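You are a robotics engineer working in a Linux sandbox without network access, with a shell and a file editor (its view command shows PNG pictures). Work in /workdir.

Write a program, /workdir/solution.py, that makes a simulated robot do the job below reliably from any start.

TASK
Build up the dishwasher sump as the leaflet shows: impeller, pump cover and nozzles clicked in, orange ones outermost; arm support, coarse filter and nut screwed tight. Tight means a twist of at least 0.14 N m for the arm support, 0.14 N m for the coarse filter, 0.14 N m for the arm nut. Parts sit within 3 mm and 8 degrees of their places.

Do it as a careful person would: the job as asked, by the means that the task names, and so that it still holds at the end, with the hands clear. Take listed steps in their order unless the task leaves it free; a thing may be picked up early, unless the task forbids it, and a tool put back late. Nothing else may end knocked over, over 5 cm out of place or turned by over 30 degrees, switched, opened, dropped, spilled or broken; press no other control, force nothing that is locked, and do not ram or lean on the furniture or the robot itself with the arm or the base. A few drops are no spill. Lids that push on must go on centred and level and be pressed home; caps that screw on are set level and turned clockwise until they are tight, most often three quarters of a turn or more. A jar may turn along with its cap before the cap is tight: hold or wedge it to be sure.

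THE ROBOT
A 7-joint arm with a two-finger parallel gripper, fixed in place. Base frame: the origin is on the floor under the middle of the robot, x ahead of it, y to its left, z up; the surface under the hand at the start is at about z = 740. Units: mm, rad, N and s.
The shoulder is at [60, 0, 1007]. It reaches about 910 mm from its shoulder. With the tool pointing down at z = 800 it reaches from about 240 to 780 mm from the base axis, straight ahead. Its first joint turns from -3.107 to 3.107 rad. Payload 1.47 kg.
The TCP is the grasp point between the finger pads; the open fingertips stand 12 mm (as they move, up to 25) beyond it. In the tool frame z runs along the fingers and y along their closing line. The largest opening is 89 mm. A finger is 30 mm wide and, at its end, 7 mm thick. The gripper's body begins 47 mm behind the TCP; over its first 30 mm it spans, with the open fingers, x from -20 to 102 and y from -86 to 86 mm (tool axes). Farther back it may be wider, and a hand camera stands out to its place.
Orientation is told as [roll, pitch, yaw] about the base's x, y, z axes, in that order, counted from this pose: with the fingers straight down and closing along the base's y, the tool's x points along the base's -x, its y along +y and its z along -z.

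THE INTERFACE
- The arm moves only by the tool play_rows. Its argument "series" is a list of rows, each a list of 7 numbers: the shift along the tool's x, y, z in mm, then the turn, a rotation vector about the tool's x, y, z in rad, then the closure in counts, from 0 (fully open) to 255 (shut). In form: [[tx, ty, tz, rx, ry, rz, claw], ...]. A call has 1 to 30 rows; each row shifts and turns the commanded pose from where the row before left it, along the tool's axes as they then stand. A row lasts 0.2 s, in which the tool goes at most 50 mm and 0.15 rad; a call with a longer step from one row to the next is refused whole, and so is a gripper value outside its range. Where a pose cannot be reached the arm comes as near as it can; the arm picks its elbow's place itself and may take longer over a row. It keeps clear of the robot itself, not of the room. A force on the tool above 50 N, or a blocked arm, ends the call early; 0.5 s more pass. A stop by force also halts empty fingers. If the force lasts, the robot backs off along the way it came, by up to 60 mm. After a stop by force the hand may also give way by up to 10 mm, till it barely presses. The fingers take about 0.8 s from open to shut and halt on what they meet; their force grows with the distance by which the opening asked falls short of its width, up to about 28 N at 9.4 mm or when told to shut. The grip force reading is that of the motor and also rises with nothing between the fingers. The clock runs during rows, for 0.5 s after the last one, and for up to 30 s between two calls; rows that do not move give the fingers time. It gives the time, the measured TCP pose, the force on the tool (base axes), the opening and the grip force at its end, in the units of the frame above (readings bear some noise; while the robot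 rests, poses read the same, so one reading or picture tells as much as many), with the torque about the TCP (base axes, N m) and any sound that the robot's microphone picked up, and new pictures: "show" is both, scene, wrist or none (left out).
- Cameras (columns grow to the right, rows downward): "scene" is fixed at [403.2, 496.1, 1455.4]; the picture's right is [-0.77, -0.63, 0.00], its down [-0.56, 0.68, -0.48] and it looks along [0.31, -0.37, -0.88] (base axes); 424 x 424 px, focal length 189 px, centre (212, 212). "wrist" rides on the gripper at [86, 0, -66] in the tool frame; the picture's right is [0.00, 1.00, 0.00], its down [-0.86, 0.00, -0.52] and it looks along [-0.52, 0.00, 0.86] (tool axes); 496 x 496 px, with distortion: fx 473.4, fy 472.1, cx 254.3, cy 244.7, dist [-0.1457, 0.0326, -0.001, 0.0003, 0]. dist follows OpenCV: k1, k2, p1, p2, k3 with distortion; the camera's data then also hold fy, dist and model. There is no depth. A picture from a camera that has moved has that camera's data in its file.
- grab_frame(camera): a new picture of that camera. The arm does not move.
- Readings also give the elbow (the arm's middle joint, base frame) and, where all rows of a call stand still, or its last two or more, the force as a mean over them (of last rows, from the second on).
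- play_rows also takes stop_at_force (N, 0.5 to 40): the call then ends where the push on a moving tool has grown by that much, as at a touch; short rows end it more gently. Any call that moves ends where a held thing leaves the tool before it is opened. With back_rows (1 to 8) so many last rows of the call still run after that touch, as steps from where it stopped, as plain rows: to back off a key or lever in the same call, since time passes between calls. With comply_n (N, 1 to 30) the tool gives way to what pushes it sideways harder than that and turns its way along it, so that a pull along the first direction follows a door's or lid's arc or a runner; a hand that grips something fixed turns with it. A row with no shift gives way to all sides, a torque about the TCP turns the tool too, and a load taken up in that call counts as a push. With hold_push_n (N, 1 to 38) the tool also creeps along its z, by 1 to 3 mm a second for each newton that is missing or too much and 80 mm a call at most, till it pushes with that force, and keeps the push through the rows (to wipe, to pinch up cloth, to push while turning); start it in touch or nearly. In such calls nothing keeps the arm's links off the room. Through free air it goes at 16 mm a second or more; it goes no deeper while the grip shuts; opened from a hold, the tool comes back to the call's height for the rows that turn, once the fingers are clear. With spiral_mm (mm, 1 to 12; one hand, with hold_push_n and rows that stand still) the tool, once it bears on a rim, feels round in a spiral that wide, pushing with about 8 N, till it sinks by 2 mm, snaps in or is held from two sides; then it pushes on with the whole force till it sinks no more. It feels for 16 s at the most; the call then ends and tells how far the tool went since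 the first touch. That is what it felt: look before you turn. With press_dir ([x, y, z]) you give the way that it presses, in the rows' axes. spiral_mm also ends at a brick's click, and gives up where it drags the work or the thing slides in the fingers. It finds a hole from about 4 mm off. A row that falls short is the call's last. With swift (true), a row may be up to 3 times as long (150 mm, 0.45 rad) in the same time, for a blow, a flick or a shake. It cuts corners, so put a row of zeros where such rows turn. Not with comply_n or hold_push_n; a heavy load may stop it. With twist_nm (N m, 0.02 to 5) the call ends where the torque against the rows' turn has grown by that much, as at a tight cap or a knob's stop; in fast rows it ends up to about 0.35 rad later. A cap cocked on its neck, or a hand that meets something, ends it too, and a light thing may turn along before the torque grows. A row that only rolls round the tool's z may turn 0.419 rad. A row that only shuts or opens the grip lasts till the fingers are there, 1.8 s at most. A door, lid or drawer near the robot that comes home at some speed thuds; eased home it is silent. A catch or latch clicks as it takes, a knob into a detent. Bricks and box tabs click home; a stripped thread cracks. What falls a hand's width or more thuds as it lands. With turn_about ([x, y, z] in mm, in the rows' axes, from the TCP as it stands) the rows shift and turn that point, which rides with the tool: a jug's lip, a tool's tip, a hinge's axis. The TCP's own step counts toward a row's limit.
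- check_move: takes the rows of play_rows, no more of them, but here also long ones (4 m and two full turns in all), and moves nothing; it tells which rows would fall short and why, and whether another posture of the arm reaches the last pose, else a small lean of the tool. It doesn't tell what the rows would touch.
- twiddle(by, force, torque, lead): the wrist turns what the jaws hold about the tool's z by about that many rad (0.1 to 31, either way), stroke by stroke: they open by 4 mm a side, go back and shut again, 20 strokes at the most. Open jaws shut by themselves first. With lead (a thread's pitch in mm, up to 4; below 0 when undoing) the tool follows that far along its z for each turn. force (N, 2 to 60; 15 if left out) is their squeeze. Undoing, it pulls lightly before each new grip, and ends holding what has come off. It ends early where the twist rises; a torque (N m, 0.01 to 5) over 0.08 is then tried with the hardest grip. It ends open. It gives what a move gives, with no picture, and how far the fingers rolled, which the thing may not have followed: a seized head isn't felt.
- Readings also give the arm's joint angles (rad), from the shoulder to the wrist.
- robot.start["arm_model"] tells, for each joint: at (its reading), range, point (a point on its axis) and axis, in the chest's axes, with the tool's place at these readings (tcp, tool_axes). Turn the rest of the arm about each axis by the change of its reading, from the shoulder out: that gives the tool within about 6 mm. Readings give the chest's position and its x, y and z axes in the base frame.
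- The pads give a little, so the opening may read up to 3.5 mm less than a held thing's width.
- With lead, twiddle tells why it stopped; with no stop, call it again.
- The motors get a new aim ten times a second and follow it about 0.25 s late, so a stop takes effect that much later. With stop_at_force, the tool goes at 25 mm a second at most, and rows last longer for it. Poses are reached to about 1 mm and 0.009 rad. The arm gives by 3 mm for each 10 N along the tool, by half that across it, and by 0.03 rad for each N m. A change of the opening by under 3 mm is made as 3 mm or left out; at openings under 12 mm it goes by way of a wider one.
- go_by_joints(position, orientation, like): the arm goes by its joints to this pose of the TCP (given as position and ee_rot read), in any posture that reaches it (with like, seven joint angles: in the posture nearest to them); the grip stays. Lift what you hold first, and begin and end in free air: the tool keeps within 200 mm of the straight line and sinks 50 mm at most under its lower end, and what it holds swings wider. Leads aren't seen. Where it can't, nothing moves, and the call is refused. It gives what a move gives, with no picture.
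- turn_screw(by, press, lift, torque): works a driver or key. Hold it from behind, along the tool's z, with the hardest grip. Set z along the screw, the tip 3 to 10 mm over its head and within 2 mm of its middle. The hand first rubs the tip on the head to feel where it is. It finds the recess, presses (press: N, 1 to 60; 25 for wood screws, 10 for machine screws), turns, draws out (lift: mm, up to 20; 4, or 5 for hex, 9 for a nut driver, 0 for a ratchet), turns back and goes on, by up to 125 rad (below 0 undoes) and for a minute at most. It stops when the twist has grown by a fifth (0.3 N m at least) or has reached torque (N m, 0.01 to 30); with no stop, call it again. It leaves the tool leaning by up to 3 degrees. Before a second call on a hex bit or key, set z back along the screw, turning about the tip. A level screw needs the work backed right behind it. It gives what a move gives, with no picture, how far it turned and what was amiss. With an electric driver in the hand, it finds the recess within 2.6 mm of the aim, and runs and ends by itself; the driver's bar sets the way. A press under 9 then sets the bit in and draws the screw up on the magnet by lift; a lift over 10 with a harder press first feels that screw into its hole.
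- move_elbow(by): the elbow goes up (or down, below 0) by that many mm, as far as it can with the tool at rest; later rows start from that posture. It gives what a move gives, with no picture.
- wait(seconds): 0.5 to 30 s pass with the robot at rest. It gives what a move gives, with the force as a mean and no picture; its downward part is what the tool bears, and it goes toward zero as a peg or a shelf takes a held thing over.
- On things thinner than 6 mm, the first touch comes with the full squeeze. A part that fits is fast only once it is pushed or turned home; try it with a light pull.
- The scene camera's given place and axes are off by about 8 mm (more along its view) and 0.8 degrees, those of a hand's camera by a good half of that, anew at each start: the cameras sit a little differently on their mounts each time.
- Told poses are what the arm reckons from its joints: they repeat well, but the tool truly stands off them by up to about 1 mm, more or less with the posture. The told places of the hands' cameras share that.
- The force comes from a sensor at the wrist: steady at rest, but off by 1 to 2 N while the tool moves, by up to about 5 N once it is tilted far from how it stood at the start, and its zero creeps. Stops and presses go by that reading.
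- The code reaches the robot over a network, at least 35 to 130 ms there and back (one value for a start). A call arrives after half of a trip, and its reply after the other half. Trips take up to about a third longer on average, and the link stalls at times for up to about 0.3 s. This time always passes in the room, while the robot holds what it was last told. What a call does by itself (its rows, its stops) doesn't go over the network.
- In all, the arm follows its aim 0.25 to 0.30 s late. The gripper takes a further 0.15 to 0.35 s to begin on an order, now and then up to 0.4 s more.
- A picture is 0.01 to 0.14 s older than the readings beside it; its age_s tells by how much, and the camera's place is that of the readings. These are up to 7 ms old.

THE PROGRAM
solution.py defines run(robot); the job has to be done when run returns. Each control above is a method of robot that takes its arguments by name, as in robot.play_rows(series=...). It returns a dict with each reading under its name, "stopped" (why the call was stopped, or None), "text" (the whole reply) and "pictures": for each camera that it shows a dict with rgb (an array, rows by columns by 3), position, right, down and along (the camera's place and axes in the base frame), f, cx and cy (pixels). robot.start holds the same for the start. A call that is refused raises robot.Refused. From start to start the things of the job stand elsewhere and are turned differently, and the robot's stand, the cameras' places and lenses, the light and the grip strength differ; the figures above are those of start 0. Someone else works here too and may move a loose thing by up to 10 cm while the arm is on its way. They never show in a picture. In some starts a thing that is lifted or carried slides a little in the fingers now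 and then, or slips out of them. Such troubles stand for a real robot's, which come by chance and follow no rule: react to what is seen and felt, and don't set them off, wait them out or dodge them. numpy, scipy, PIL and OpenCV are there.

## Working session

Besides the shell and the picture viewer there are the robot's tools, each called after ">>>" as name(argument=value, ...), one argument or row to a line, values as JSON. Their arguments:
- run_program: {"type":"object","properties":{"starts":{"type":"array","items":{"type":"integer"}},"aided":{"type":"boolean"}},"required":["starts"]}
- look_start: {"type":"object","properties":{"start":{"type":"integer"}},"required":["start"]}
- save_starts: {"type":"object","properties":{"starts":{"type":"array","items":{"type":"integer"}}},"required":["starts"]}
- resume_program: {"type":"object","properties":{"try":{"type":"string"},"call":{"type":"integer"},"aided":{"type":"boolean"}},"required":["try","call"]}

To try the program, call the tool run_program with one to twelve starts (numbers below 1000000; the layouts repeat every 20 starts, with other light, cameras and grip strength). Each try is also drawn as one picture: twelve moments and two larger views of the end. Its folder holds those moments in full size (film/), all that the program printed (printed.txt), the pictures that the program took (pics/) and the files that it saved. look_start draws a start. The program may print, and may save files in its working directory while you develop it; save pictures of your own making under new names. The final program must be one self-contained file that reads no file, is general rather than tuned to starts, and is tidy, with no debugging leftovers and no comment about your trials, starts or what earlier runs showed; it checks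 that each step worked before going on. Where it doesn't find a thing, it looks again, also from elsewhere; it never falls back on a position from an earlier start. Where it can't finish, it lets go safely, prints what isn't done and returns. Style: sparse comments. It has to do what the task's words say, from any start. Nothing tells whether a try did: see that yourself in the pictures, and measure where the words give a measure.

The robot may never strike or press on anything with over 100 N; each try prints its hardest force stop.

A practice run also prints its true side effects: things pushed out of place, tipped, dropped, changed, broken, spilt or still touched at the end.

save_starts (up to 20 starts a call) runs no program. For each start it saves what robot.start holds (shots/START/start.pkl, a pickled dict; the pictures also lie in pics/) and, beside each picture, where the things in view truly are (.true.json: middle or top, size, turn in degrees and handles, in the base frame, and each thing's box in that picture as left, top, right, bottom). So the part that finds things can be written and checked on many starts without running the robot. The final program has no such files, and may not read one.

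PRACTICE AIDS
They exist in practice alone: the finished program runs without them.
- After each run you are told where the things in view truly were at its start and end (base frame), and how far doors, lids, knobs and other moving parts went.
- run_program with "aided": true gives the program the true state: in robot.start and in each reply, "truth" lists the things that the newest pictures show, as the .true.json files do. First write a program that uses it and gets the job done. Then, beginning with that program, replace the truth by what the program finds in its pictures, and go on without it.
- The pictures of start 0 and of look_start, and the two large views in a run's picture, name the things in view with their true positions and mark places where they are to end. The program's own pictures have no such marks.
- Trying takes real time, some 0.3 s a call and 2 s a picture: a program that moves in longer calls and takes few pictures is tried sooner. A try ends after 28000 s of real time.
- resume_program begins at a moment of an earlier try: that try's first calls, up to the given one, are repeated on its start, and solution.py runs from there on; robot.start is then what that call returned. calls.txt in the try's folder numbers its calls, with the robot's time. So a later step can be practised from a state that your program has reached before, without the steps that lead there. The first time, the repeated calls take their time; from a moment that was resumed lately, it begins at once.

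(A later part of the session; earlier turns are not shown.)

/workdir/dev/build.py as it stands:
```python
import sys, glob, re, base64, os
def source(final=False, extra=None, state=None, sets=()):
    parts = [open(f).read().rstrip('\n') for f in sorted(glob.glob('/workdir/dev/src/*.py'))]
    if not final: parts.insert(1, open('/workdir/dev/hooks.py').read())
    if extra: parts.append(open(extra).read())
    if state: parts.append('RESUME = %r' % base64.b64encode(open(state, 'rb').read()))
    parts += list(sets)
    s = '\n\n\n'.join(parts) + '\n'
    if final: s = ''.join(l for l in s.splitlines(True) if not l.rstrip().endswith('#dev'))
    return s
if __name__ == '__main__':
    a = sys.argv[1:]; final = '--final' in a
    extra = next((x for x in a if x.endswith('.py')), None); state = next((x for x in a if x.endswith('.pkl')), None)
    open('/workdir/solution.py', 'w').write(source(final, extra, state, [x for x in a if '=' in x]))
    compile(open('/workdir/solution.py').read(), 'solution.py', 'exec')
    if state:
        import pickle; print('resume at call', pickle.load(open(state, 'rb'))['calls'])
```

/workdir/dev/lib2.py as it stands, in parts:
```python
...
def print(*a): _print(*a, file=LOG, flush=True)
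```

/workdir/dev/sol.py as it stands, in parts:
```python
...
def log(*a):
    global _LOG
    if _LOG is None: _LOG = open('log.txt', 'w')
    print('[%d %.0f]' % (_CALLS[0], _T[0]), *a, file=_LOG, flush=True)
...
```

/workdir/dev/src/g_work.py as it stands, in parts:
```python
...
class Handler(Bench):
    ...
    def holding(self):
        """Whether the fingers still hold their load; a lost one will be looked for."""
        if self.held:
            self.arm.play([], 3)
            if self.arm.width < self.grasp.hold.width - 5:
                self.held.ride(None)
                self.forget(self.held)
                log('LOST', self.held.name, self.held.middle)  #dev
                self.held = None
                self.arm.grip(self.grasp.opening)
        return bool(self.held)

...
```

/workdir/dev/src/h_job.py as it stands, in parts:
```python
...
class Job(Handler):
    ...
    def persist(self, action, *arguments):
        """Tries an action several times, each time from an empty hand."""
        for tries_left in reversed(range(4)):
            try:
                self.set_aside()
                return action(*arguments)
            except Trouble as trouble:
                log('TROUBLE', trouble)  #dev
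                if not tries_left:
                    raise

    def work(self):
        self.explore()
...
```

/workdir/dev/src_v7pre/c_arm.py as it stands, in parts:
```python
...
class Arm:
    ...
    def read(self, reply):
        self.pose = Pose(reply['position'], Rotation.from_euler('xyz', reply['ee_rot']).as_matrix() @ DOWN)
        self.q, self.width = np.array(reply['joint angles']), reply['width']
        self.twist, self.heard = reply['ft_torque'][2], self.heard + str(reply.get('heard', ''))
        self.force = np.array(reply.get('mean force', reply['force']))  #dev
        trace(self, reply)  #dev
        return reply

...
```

```bash
cd /workdir/dev; (timeout 500 python3 mock.py 0 2 4 6 8 10 12 14 16 18 > /tmp/m1.txt 2>&1 &); timeout 500 python3 mock.py 1 3 5 7 9 11 13 15 17 19 > /tmp/m2.txt 2>&1; sleep 15; cut -c1-220 /tmp/m1.txt /tmp/m2.txt
```

```text
0 ok views 12 picks 24 calls 260 sim 459 cpu 33 [] [] [('arm supp', 77), ('coarse f', 60), ('orange n', 10)]
2 ok views 12 picks 22 calls 240 sim 435 cpu 18 [] [] [('arm supp', 77), ('coarse f', 60)]
4 ok views 12 picks 23 calls 249 sim 424 cpu 21 ['noik@arm nut'] [] [('arm supp', 77)]
6 ok views 12 picks 22 calls 242 sim 437 cpu 18 [] [] [('arm supp', 85)]
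8 ok views 12 picks 26 calls 285 sim 496 cpu 34 [] [] [('arm supp', -97), ('arm supp', 77), ('filter s', 40), ('coarse f', -40), ('blue noz', 10), ('blue noz', 20)]
10 ok views 12 picks 25 calls 270 sim 475 cpu 26 [] [] [('arm supp', 110), ('arm supp', 77), ('coarse f', -40), ('orange n', 20)]
12 ok views 12 picks 23 calls 251 sim 450 cpu 20 [] [] [('arm supp', 85), ('coarse f', 70), ('spray ar', 60)]
14 ok views 12 picks 24 calls 263 sim 448 cpu 27 ['jump@diverter disc', 'noik@diverter disc'] [] [('arm supp', 130), ('arm supp', 77), ('coarse f', -60)]
16 ok views 12 picks 26 calls 283 sim 480 cpu 28 [] [] [('arm supp', 85), ('coarse f', 70), ('blue noz', 10), ('blue noz', 30), ('orange n', 20)]
18 ok views 12 picks 24 calls 263 sim 485 cpu 25 [] [] [('arm supp', 85), ('coarse f', 70), ('spray ar', 0), ('blue noz', -30), ('blue noz', 10)]
1 ok views 12 picks 22 calls 239 sim 441 cpu 27 [] [] [('arm supp', -110), ('arm supp', 77), ('coarse f', 70)]
3 ok views 12 picks 23 calls 249 sim 437 cpu 22 [] [] [('arm supp', 85), ('coarse f', 70), ('blue noz', 20)]
5 ok views 12 picks 24 calls 258 sim 459 cpu 25 [] [] [('arm supp', 77), ('coarse f', 70), ('orange n', -30)]
7 ok views 12 picks 26 calls 286 sim 506 cpu 30 ['jump@arm support'] [] [('arm supp', 130), ('arm supp', 70), ('coarse f', 70), ('blue noz', 85)]
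9 ok views 12 picks 23 calls 251 sim 444 cpu 19 ['jump@arm support'] [] [('arm supp', 77), ('coarse f', 60), ('blue noz', 70), ('blue noz', 85)]
11 ok views 12 picks 24 calls 261 sim 458 cpu 26 [] [] [('arm supp', 110), ('arm supp', 77), ('coarse f', -60), ('blue noz', -30), ('blue noz', -30)]
13 ok views 12 picks 24 calls 263 sim 460 cpu 22 [] [] [('arm supp', 85), ('coarse f', 60), ('bearing ', 40), ('orange n', 20)]
15 ok views 12 picks 25 calls 274 sim 473 cpu 29 [] [] [('arm supp', 110), ('arm supp', 77), ('coarse f', 70), ('blue noz', 20)]
17 ok views 12 picks 25 calls 274 sim 467 cpu 28 [] [] [('arm supp', -110), ('arm supp', 77), ('blue noz', -20), ('orange n', -20)]
19 ok views 12 picks 24 calls 263 sim 466 cpu 25 ['jump@diverter disc', 'noik@diverter disc'] [] [('arm supp', 77), ('coarse f', 60), ('blue noz', -20)]
```

```bash
cd /workdir/dev; cp -r src src_v7; python3 build.py --final; cp ../solution.py ../dev/final_v7.py; python3 -c "
import importlib.util,sys
s=importlib.util.spec_from_file_location('s','/workdir/solution.py'); m=importlib.util.module_from_spec(s); s.loader.exec_module(m); print('ok')"; df -h /workdir | tail -1; free -m | head -2
```

```text
ok
/dev/vda        252G   12G   70G  14% /
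               total        used        free      shared  buff/cache   available
Mem:            3984         416        3272          13         548        3567
```

>>> run_program(
  starts=[221,223,224,227,228,229,232,234,235,239],
)

```text
start 221: the program ran to its end; ended at 1066 s after 445 calls; force stops 0; side effects: none; picture: runs/036_start221/film.png
truly, at the start (base frame, mm): dishwasher sump middle [517.0, 29.0, 776.0], turned -93.0 degrees; check valve middle [368.0, -286.0, 752.0], turned -66.0 degrees; diverter disc middle [379.0, -210.0, 748.0], turned 97.0 degrees; filter screen middle [522.0, 352.0, 748.0], turned -98.0 degrees; fine filter middle [648.0, -330.0, 783.0], turned -164.0 degrees; spray arm middle [295.0, -2.0, 750.0], turned -90.0 degrees; pump impeller middle [424.0, -302.0, 749.0], turned 1.0 degrees; pump cover middle [273.0, -213.0, 752.0], turned -23.0 degrees; arm support middle [520.0, -229.0, 765.0], turned 73.0 degrees; coarse filter middle [429.0, -405.0, 774.0], turned -130.0 degrees
truly, at the end (base frame, mm): dishwasher sump middle [516.0, 29.0, 776.0], turned -93.0 degrees; filter screen middle [517.0, 29.0, 814.0], turned -93.0 degrees; fine filter middle [520.0, 99.0, 787.0], turned -121.0 degrees; spray arm middle [513.0, -36.0, 866.0], turned 87.0 degrees; thrust washer middle [513.0, -36.0, 880.0], turned -129.0 degrees; coarse filter middle [520.0, 99.0, 799.0], turned 140.0 degrees; orange nozzle middle [521.0, 103.0, 875.0], turned -124.0 degrees; blue nozzle middle [518.0, 59.0, 875.0], turned -109.0 degrees; blue nozzle middle [510.0, -86.0, 875.0], turned -53.0 degrees; blue nozzle middle [516.0, 14.0, 875.0], turned -157.0 degrees; arm nut middle [513.0, -36.0, 893.0],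 turned -135.0 degrees

start 223: the program ran to its end; ended at 1179 s after 510 calls; force stops 0; side effects: none; picture: runs/036_start223/film.png
truly, at the start (base frame, mm): dishwasher sump middle [613.0, 159.0, 776.0], turned 92.0 degrees; check valve middle [371.0, -223.0, 752.0], turned 35.0 degrees; diverter disc middle [466.0, 20.0, 748.0], turned 176.0 degrees; filter screen middle [585.0, 459.0, 748.0], turned -91.0 degrees; fine filter middle [738.0, -85.0, 783.0], turned 90.0 degrees; bearing ring middle [434.0, 540.0, 745.0], turned -79.0 degrees; spray arm middle [371.0, 161.0, 750.0], turned -90.0 degrees; thrust washer middle [367.0, 537.0, 744.0], turned 173.0 degrees; pump impeller middle [316.0, -79.0, 749.0], turned 133.0 degrees; pump cover middle [758.0, -242.0, 752.0], turned -57.0 degrees; arm support middle [423.0, -115.0, 765.0], turned -131.0 degrees; coarse filter middle [471.0, -350.0, 774.0], turned -160.0 degrees; blue nozzle middle [459.0, 223.0, 749.0], turned 145.0 degrees; orange nozzle middle [306.0, 80.0, 749.0], turned -10.0 degrees; arm nut middle [373.0, 639.0, 748.0], turned 63.0 degrees
truly, at the end (base frame, mm): dishwasher sump middle [612.0, 159.0, 776.0], turned 92.0 degrees; filter screen middle [612.0, 160.0, 814.0], turned 92.0 degrees; fine filter middle [615.0, 89.0, 787.0], turned 91.0 degrees; spray arm middle [610.0, 224.0, 866.0], turned 89.0 degrees; thrust washer middle [610.0, 224.0, 880.0], turned 179.0 degrees; coarse filter middle [614.0, 89.0, 799.0], turned 145.0 degrees; orange nozzle middle [607.0, 84.0, 875.0], turned 35.0 degrees; blue nozzle middle [611.0, 319.0, 875.0], turned -47.0 degrees; blue nozzle middle [609.0, 175.0, 875.0], turned 111.0 degrees; blue nozzle middle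 [610.0, 274.0, 875.0], turned -171.0 degrees; blue nozzle middle [608.0, 129.0, 875.0], turned -134.0 degrees; orange nozzle middle [612.0, 364.0, 875.0], turned 158.0 degrees; arm nut middle [609.0, 224.0, 893.0], turned 162.0 degrees; sump leaflet middle [847.0, 298.0, 873.0], turned -93.0 degrees; nozzle holder middle [398.0, 415.0, 745.0], turned -90.0 degrees

start 224: the program ran to its end; ended at 1095 s after 478 calls; force stops 0; side effects: none; picture: runs/036_start224/film.png
truly, at the start (base frame, mm): dishwasher sump middle [513.0, 363.0, 776.0], turned 43.0 degrees; check valve middle [800.0, 155.0, 752.0], turned 18.0 degrees; diverter disc middle [621.0, -53.0, 748.0], turned 151.0 degrees; filter screen middle [302.0, 647.0, 748.0], turned 131.0 degrees; fine filter middle [720.0, 295.0, 783.0], turned -108.0 degrees; bearing ring middle [31.0, 616.0, 745.0], turned -119.0 degrees; spray arm middle [343.0, 272.0, 750.0], turned -45.0 degrees; thrust washer middle [187.0, 567.0, 744.0], turned 67.0 degrees; pump impeller middle [369.0, 157.0, 749.0], turned -143.0 degrees; pump cover middle [485.0, 120.0, 752.0], turned -66.0 degrees; arm support middle [575.0, 165.0, 765.0], turned -132.0 degrees; coarse filter middle [700.0, 98.0, 791.0], turned -38.0 degrees; blue nozzle middle [421.0, 487.0, 749.0], turned 68.0 degrees; blue nozzle middle [463.0, 535.0, 749.0], turned -171.0 degrees; arm nut middle [-34.0, 638.0, 748.0], turned -67.0 degrees
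truly, at the end (base frame, mm): dishwasher sump middle [514.0, 363.0, 776.0], turned 43.0 degrees; filter screen middle [514.0, 364.0, 814.0], turned 43.0 degrees; fine filter middle [462.0, 316.0, 787.0], turned -95.0 degrees; spray arm middle [561.0, 408.0, 866.0], turned 43.0 degrees; thrust washer middle [561.0, 408.0, 880.0], turned -29.0 degrees; coarse filter middle [463.0, 316.0, 799.0], turned 171.0 degrees; blue nozzle middle [492.0, 344.0, 875.0], turned -150.0 degrees; blue nozzle middle [525.0, 374.0, 875.0], turned 135.0 degrees; blue nozzle middle [598.0, 442.0, 875.0], turned -38.0 degrees; orange nozzle middle [459.0, 313.0, 875.0], turned -98.0 degrees; arm nut middle [561.0, 408.0, 893.0], turned 2.0 degrees; sump leaflet middle [512.0, 745.0, 873.0], turned -43.0 degrees

start 227: the program ran to its end; ended at 1157 s after 522 calls; force stops 0; side effects: none; picture: runs/036_start227/film.png
truly, at the start (base frame, mm): dishwasher sump middle [650.0, 100.0, 776.0], turned -90.0 degrees; diverter disc middle [704.0, -125.0, 748.0], turned 75.0 degrees; filter screen middle [674.0, 391.0, 748.0], turned -91.0 degrees; fine filter middle [481.0, -202.0, 783.0], turned 143.0 degrees; bearing ring middle [527.0, 487.0, 745.0], turned -53.0 degrees; spray arm middle [485.0, 100.0, 750.0], turned -90.0 degrees; thrust washer middle [573.0, 639.0, 744.0], turned 40.0 degrees; pump impeller middle [697.0, -269.0, 749.0], turned -115.0 degrees; pump cover middle [423.0, -56.0, 752.0], turned -176.0 degrees; arm support middle [893.0, 39.0, 765.0], turned 39.0 degrees; coarse filter middle [548.0, -414.0, 774.0], turned -110.0 degrees; orange nozzle middle [423.0, 454.0, 749.0], turned 29.0 degrees; blue nozzle middle [420.0, 515.0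, 749.0], turned -22.0 degrees; blue nozzle middle [425.0, 402.0, 749.0], turned 60.0 degrees; blue nozzle middle [533.0, 450.0, 748.0], turned -175.0 degrees; orange nozzle middle [536.0, 203.0, 749.0], turned 56.0 degrees
truly, at the end (base frame, mm): dishwasher sump middle [650.0, 100.0, 776.0], turned -90.0 degrees; filter screen middle [650.0, 100.0, 814.0], turned -90.0 degrees; fine filter middle [650.0, 170.0, 787.0], turned -172.0 degrees; spray arm middle [650.0, 35.0, 866.0], turned 93.0 degrees; thrust washer middle [650.0, 35.0, 880.0], turned -67.0 degrees; coarse filter middle [650.0, 170.0, 799.0], turned -38.0 degrees; orange nozzle middle [644.0, 175.0, 875.0], turned 0.0 degrees; blue nozzle middle [648.0, 85.0, 875.0], turned -4.0 degrees; blue nozzle middle [653.0, -15.0, 875.0], turned -114.0 degrees; blue nozzle middle [655.0, -60.0, 875.0], turned 144.0 degrees; blue nozzle middle [646.0, 130.0, 875.0], turned 36.0 degrees; arm nut middle [650.0, 35.0, 893.0], turned 85.0 degrees

start 228: the program ran to its end; ended at 1118 s after 506 calls; force stops 0; side effects: none; picture: runs/036_start228/film.png
truly, at the start (base frame, mm): dishwasher sump middle [643.0, 223.0, 776.0], turned -102.0 degrees; check valve middle [403.0, -108.0, 752.0], turned -4.0 degrees; diverter disc middle [635.0, 3.0, 748.0], turned -176.0 degrees; filter screen middle [654.0, 561.0, 748.0], turned -84.0 degrees; fine filter middle [497.0, -3.0, 783.0], turned -25.0 degrees; spray arm middle [387.0, 182.0, 750.0], turned -86.0 degrees; pump impeller middle [399.0, -229.0, 749.0], turned -106.0 degrees; pump cover middle [464.0, -159.0, 752.0], turned 85.0 degrees; arm support middle [767.0, -15.0, 765.0], turned 50.0 degrees; coarse filter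 middle [702.0, -197.0, 774.0], turned -84.0 degrees; orange nozzle middle [500.0, 155.0, 749.0], turned -107.0 degrees
truly, at the end (base frame, mm): dishwasher sump middle [643.0, 223.0, 776.0], turned -102.0 degrees; filter screen middle [643.0, 223.0, 814.0], turned -102.0 degrees; fine filter middle [657.0, 291.0, 787.0], turned 8.0 degrees; spray arm middle [629.0, 159.0, 866.0], turned 78.0 degrees; thrust washer middle [630.0, 160.0, 880.0], turned -158.0 degrees; arm support middle [629.0, 159.0, 839.0], turned 109.0 degrees; coarse filter middle [657.0, 292.0, 799.0], turned 162.0 degrees; orange nozzle middle [600.0, 22.0, 875.0], turned -15.0 degrees; blue nozzle middle [640.0, 208.0, 875.0], turned 17.0 degrees; blue nozzle middle [609.0, 66.0, 875.0], turned -65.0 degrees; blue nozzle middle [649.0, 252.0, 875.0], turned 124.0 degrees; blue nozzle middle [619.0, 110.0, 875.0], turned 3.0 degrees; orange nozzle middle [659.0, 296.0, 875.0], turned 160.0 degrees; arm nut middle [629.0, 159.0, 893.0], turned -49.0 degrees; sump leaflet middle [878.0, 400.0, 873.0], turned -90.0 degrees

start 229: the program ran to its end; ended at 1184 s after 499 calls; force stops 0; side effects: none; picture: runs/036_start229/film.png
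truly, at the start (base frame, mm): dishwasher sump middle [443.0, 112.0, 776.0], turned -89.0 degrees; diverter disc middle [411.0, -104.0, 748.0], turned -103.0 degrees; filter screen middle [491.0, 414.0, 748.0], turned -96.0 degrees; fine filter middle [654.0, -299.0, 783.0], turned 121.0 degrees; spray arm middle [279.0, 62.0, 750.0], turned 87.0 degrees; pump impeller middle [286.0, -314.0, 749.0], turned -138.0 degrees; pump cover middle [520.0, -355.0, 752.0], turned 107.0 degrees; arm support middle [614.0, -121.0, 765.0], turned -133.0 degrees; coarse filter middle [397.0, -240.0, 774.0], turned -115.0 degrees; orange nozzle middle [360.0, 320.0, 749.0], turned -99.0 degrees; blue nozzle middle [604.0, 83.0, 749.0], turned 179.0 degrees; arm nut middle [320.0, 472.0, 748.0], turned 80.0 degrees; nozzle holder middle [298.0, 365.0, 745.0], turned -90.0 degrees; sump leaflet middle [715.0, 358.0, 873.0], turned -86.0 degrees
truly, at the end (base frame, mm): dishwasher sump middle [443.0, 111.0, 776.0], turned -89.0 degrees; filter screen middle [443.0, 110.0, 814.0], turned -89.0 degrees; fine filter middle [443.0, 180.0, 787.0], turned 177.0 degrees; spray arm middle [443.0, 46.0, 866.0], turned -91.0 degrees; thrust washer middle [444.0, 46.0, 880.0], turned 94.0 degrees; coarse filter middle [442.0, 181.0, 799.0], turned -21.0 degrees; blue nozzle middle [444.0, 96.0, 875.0], turned 162.0 degrees; blue nozzle middle [442.0, -49.0, 875.0], turned 94.0 degrees; blue nozzle middle [445.0, 141.0, 875.0], turned 93.0 degrees; blue nozzle middle [443.0, -4.0, 875.0], turned 26.0 degrees; orange nozzle middle [446.0, 186.0, 875.0], turned -29.0 degrees; arm nut middle [443.0, 46.0, 893.0], turned 132.0 degrees

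start 232: the program ran to its end; ended at 1146 s after 490 calls; force stops 0; side effects: none; picture: runs/036_start232/film.png
truly, at the start (base frame, mm): dishwasher sump middle [616.0, -4.0, 776.0], turned -90.0 degrees; check valve middle [790.0, -326.0, 752.0], turned -25.0 degrees; diverter disc middle [626.0, -409.0, 748.0], turned 61.0 degrees; filter screen middle [696.0, 297.0, 748.0], turned 87.0 degrees; fine filter middle [454.0, -507.0, 783.0], turned 171.0 degrees; spray arm middle [485.0, 0.0, 750.0], turned -90.0 degrees; pump impeller middle [633.0, -190.0, 749.0], turned -49.0 degrees; pump cover middle [467.0, -278.0, 752.0], turned -13.0 degrees; arm support middle [629.0, -289.0, 765.0], turned 12.0 degrees; coarse filter middle [807.0, -123.0, 774.0], turned -166.0 degrees
truly, at the end (base frame, mm): dishwasher sump middle [615.0, -4.0, 776.0], turned -90.0 degrees; filter screen middle [615.0, -4.0, 814.0], turned -90.0 degrees; fine filter middle [614.0, 66.0, 787.0], turned -144.0 degrees; spray arm middle [615.0, -69.0, 866.0], turned -92.0 degrees; thrust washer middle [615.0, -68.0, 880.0], turned -34.0 degrees; coarse filter middle [615.0, 66.0, 799.0], turned -37.0 degrees; blue nozzle middle [617.0, -19.0, 875.0], turned -36.0 degrees; blue nozzle middle [613.0, -119.0, 875.0], turned 93.0 degrees; blue nozzle middle [619.0, 25.0, 875.0], turned 170.0 degrees; orange nozzle middle [620.0, 70.0, 875.0], turned 165.0 degrees; arm nut middle [615.0, -69.0, 893.0], turned -42.0 degrees

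start 234: the program ran to its end; ended at 1076 s after 455 calls; force stops 0; side effects: none; picture: runs/036_start234/film.png
truly, at the start (base frame, mm): dishwasher sump middle [600.0, 100.0, 776.0], turned -90.0 degrees; check valve middle [380.0, -134.0, 752.0], turned 36.0 degrees; diverter disc middle [465.0, -232.0, 748.0], turned -115.0 degrees; filter screen middle [601.0, 456.0, 748.0], turned -92.0 degrees; fine filter middle [747.0, -187.0, 783.0], turned 153.0 degrees; bearing ring middle [509.0, 643.0, 745.0], turned -137.0 degrees; spray arm middle [435.0, 100.0, 750.0], turned -90.0 degrees; thrust washer middle [466.0, 519.0, 744.0], turned -29.0 degrees; pump impeller middle [440.0, -116.0, 749.0], turned 73.0 degrees; pump cover middle [543.0, -138.0, 752.0], turned -11.0 degrees; arm support middle [848.0, 34.0, 765.0], turned 34.0 degrees; coarse filter middle [469.0, -383.0, 774.0], turned -110.0 degrees; arm nut middle [464.0, 579.0, 748.0], turned 104.0 degrees
truly, at the end (base frame, mm): dishwasher sump middle [600.0, 100.0, 776.0], turned -90.0 degrees; filter screen middle [600.0, 100.0, 814.0], turned -90.0 degrees; fine filter middle [600.0, 170.0, 787.0], turned -177.0 degrees; spray arm middle [599.0, 34.0, 866.0], turned 93.0 degrees; thrust washer middle [600.0, 35.0, 880.0], turned -29.0 degrees; coarse filter middle [600.0, 170.0, 799.0], turned 144.0 degrees; blue nozzle middle [595.0, 129.0, 875.0], turned 174.0 degrees; blue nozzle middle [604.0, -60.0, 875.0], turned -154.0 degrees; blue nozzle middle [602.0, -16.0, 875.0], turned 47.0 degrees; blue nozzle middle [597.0, 84.0, 875.0], turned 162.0 degrees; orange nozzle middle [592.0, 174.0, 875.0], turned 59.0 degrees; arm nut middle [600.0, 35.0, 893.0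], turned 173.0 degrees

start 235: the program ran to its end; ended at 1096 s after 484 calls; force stops 0; side effects: none; picture: runs/036_start235/film.png
truly, at the start (base frame, mm): dishwasher sump middle [665.0, 144.0, 776.0], turned -104.0 degrees; diverter disc middle [637.0, -63.0, 748.0], turned -92.0 degrees; filter screen middle [689.0, 487.0, 748.0], turned -84.0 degrees; fine filter middle [711.0, -298.0, 783.0], turned 142.0 degrees; spray arm middle [485.0, 150.0, 750.0], turned -90.0 degrees; pump impeller middle [461.0, -183.0, 749.0], turned -54.0 degrees; pump cover middle [467.0, -88.0, 752.0], turned 175.0 degrees; arm support middle [790.0, -118.0, 765.0], turned -53.0 degrees; coarse filter middle [600.0, -176.0, 774.0], turned -17.0 degrees; blue nozzle middle [431.0, 237.0, 749.0], turned -17.0 degrees; blue nozzle middle [417.0, 156.0, 749.0], turned 134.0 degrees; blue nozzle middle [540.0, 334.0, 749.0], turned -91.0 degrees
truly, at the end (base frame, mm): dishwasher sump middle [665.0, 143.0, 776.0], turned -104.0 degrees; filter screen middle [665.0, 143.0, 814.0], turned -104.0 degrees; fine filter middle [681.0, 211.0, 787.0], turned -172.0 degrees; spray arm middle [649.0, 80.0, 866.0], turned 79.0 degrees; thrust washer middle [649.0, 80.0, 880.0], turned -14.0 degrees; coarse filter middle [682.0, 211.0, 799.0], turned 144.0 degrees; orange nozzle middle [676.0, 217.0, 875.0], turned -83.0 degrees; blue nozzle middle [659.0, 129.0, 875.0], turned -28.0 degrees; blue nozzle middle [640.0, 31.0, 875.0], turned -60.0 degrees; blue nozzle middle [668.0, 173.0, 875.0], turned 145.0 degrees; blue nozzle middle [631.0, -13.0, 875.0], turned -13.0 degrees; arm nut middle [649.0, 80.0, 893.0], turned 128.0 degrees; sump leaflet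 middle [937.0, 300.0, 873.0], turned -97.0 degrees

start 239: the program ran to its end; ended at 1165 s after 518 calls; force stops 0; side effects: none; picture: runs/036_start239/film.png
truly, at the start (base frame, mm): dishwasher sump middle [554.0, 34.0, 776.0], turned -89.0 degrees; diverter disc middle [301.0, -218.0, 748.0], turned -167.0 degrees; filter screen middle [553.0, 385.0, 748.0], turned -96.0 degrees; fine filter middle [677.0, -379.0, 783.0], turned 106.0 degrees; bearing ring middle [402.0, 427.0, 745.0], turned -3.0 degrees; spray arm middle [349.0, 48.0, 750.0], turned -95.0 degrees; pump impeller middle [350.0, -339.0, 749.0], turned -46.0 degrees; pump cover middle [250.0, -101.0, 752.0], turned -125.0 degrees; arm support middle [425.0, -196.0, 765.0], turned -151.0 degrees; coarse filter middle [335.0, -486.0, 774.0], turned -75.0 degrees; blue nozzle middle [415.0, 314.0, 749.0], turned -5.0 degrees; nozzle holder middle [348.0, 315.0, 745.0], turned -90.0 degrees; sump leaflet middle [790.0, 238.0, 873.0], turned -88.0 degrees
truly, at the end (base frame, mm): dishwasher sump middle [554.0, 33.0, 776.0], turned -90.0 degrees; filter screen middle [554.0, 34.0, 814.0], turned -90.0 degrees; fine filter middle [554.0, 104.0, 787.0], turned 151.0 degrees; spray arm middle [554.0, -32.0, 866.0], turned -90.0 degrees; thrust washer middle [553.0, -32.0, 880.0], turned -159.0 degrees; coarse filter middle [553.0, 103.0, 799.0], turned -36.0 degrees; orange nozzle middle [553.0, 108.0, 875.0], turned -34.0 degrees; blue nozzle middle [554.0, -127.0, 875.0], turned 39.0 degrees; blue nozzle middle [553.0, 63.0, 875.0], turned 139.0 degrees; blue nozzle middle [554.0, -82.0, 875.0], turned 54.0 degrees; blue nozzle middle [553.0, 18.0, 875.0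], turned 26.0 degrees; arm nut middle [554.0, -32.0, 893.0], turned 66.0 degrees; sump leaflet middle [790.0, 238.0, 873.0], turned -88.0 degrees
```

```bash
cd /workdir/runs; for d in 036_*; do echo "$d: $(cat $d/printed.txt | head -5 | tr '\n' ' ')"; done; ls 036_start232 036_start232/film; tail -3 036_start232/calls.txt; grep -c . 036_start232/calls.txt; grep -il "thud\|snap" 036_start232/* 2>/dev/null
```

```text
036_start221: 
036_start223: 
036_start224: 
036_start227: 
036_start228: 
036_start229: 
036_start232: 
036_start234: 
036_start235: 
036_start239: 
036_start232:
calls.txt
film
film.png
pics
printed.txt
solution.py

036_start232/film:
00_0s.png
01_48s.png
02_90s.png
03_146s.png
04_214s.png
05_267s.png
06_379s.png
07_476s.png
08_657s.png
09_904s.png
10_1006s.png
11_1146s.png
488 1143.8 s play_rows
489 1144.7 s play_rows
490 1146.2 s play_rows
490
036_start232/solution.py
```

View /workdir/runs/036_start232/film.png

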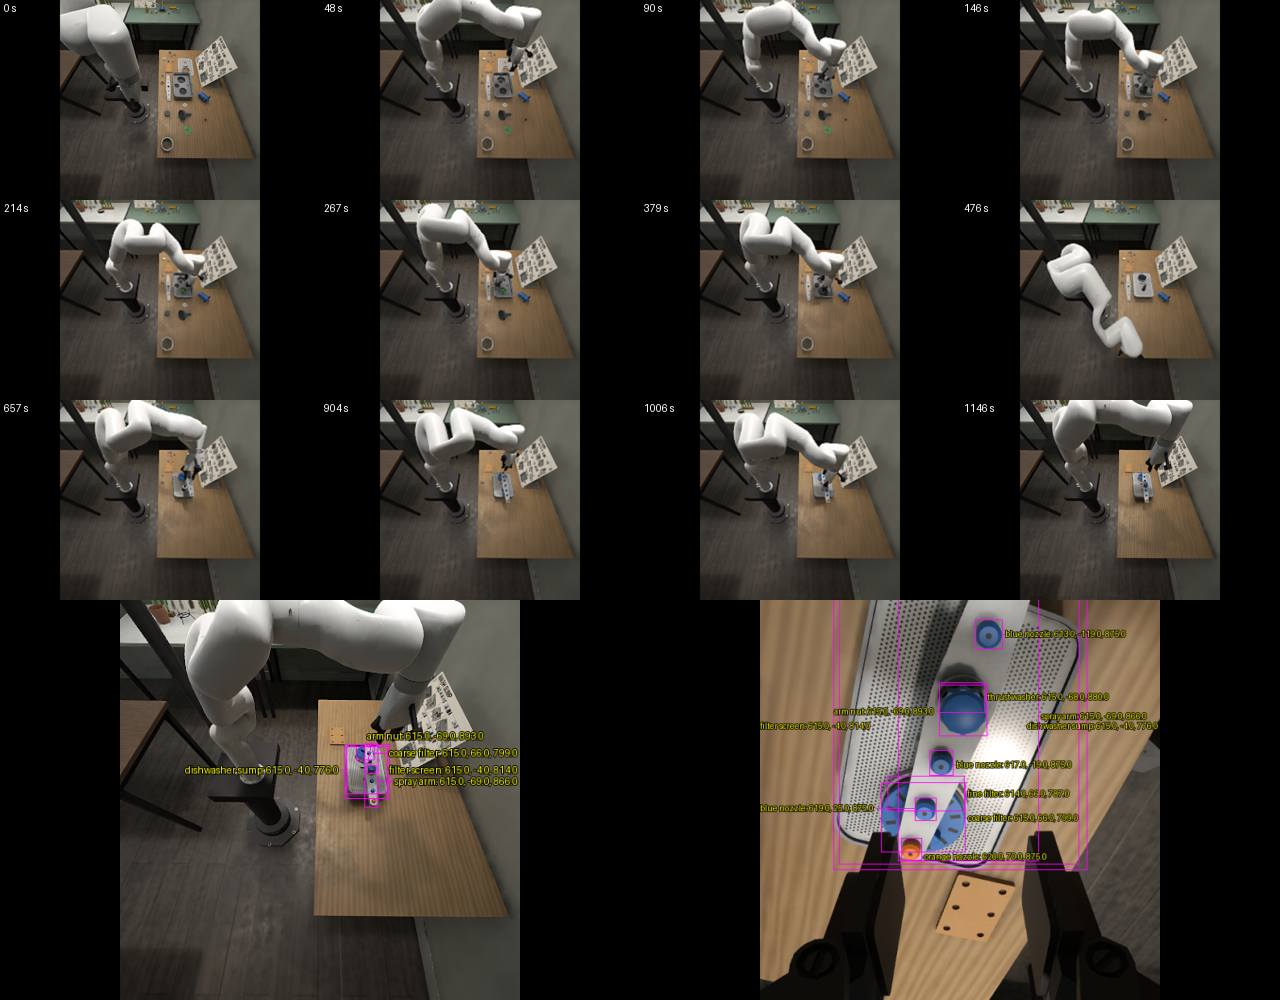

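```bash
cd /workdir/runs; ls 036_start232/pics | tail -8; python3 - <<'E'
import cv2, glob, numpy as np
ims=[]
for d in sorted(glob.glob('/workdir/runs/036_*')):
    f=sorted(glob.glob(d+'/film/11_*.png'))[0]; im=cv2.imread(f); 
    ims.append(im); print(d, im.shape)
E
```

```text
452_wrist.json
452_wrist.png
457_wrist.json
457_wrist.png
539_wrist.json
539_wrist.png
541_wrist.json
541_wrist.png
/workdir/runs/036_start221 (400, 640, 3)
/workdir/runs/036_start223 (400, 640, 3)
/workdir/runs/036_start224 (400, 640, 3)
/workdir/runs/036_start227 (400, 640, 3)
/workdir/runs/036_start228 (400, 640, 3)
/workdir/runs/036_start229 (400, 640, 3)
/workdir/runs/036_start232 (400, 640, 3)
/workdir/runs/036_start234 (400, 640, 3)
/workdir/runs/036_start235 (400, 640, 3)
/workdir/runs/036_start239 (400, 640, 3)
```

```bash
cd /workdir/dev; cat > ends.py <<'E'
import cv2, glob, numpy as np, sys
ims=[]
for d in sorted(glob.glob('/workdir/runs/%s_*' % sys.argv[1])):
    film=cv2.imread(d+'/film.png'); a=film[600:1000,120:520]
    last=cv2.imread(sorted(glob.glob(d+'/film/11_*.png'))[0])[:,120:520]
    hsv=cv2.cvtColor(last,cv2.COLOR_BGR2HSV); m=(a[...,0]>200)&(a[...,2]>200)&(a[...,1]<60)
    c=np.median(np.argwhere(m),axis=0).astype(int) if m.any() else (200,200)
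    im=cv2.copyMakeBorder(last,60,60,60,60,0)[c[0]:c[0]+120,c[1]:c[1]+120]
    im=cv2.resize((255*(im/255.)**.75).astype(np.uint8),(360,360),interpolation=cv2.INTER_CUBIC); cv2.putText(im,d[-3:],(5,20),0,.7,(0,255,255),2); ims.append(im)
ims+=[ims[0]*0]*(-len(ims)%5)
cv2.imwrite('/workdir/tmp/a.png',np.vstack([np.hstack(ims[i:i+5]) for i in range(0,len(ims),5)]))
E
python3 ends.py 036
```

```text
(no output)
```

View /workdir/tmp/a.png

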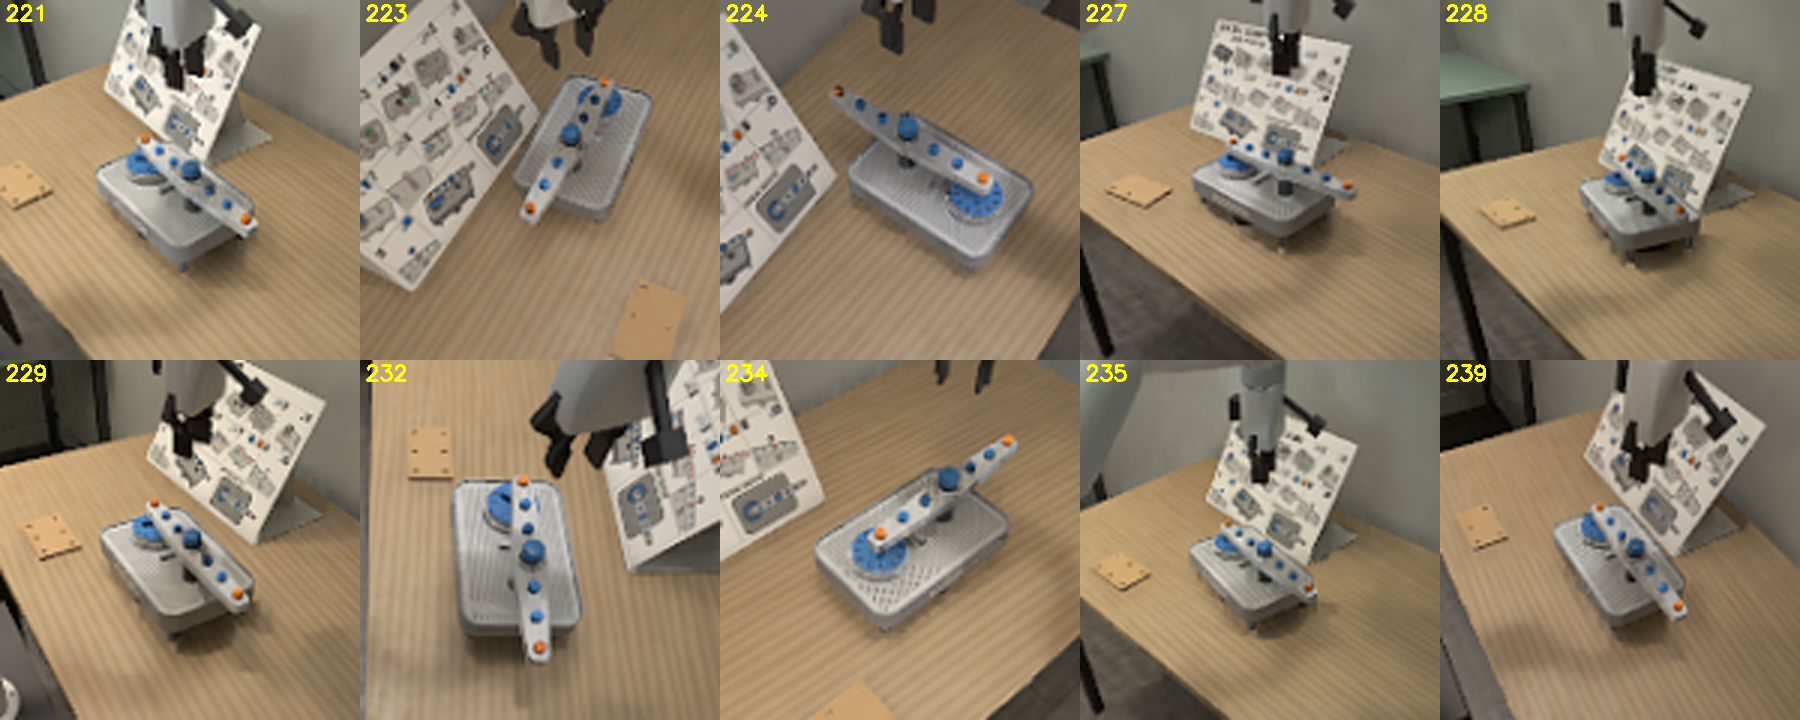

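```bash
cd /workdir/dev; python3 - <<'E'
def sub(f, old, new):
    p='/workdir/dev/src/'+f; s=open(p).read(); assert s.count(old)==1, (f, old, s.count(old)); open(p,'w').write(s.replace(old,new))
sub('h_job.py', """                if not tries_left:
                    raise
""", """                if not tries_left:
                    raise
                print(f'Trying again, as {trouble}.')
""")
sub('g_work.py', """                log('LOST', self.held.name, self.held.middle)  #dev
""", """                log('LOST', self.held.name, self.held.middle)  #dev
                print(f'The {self.held.name} has slipped out of the fingers.')
""")
E
python3 build.py PROBE=False
```

```text
(no output)
```

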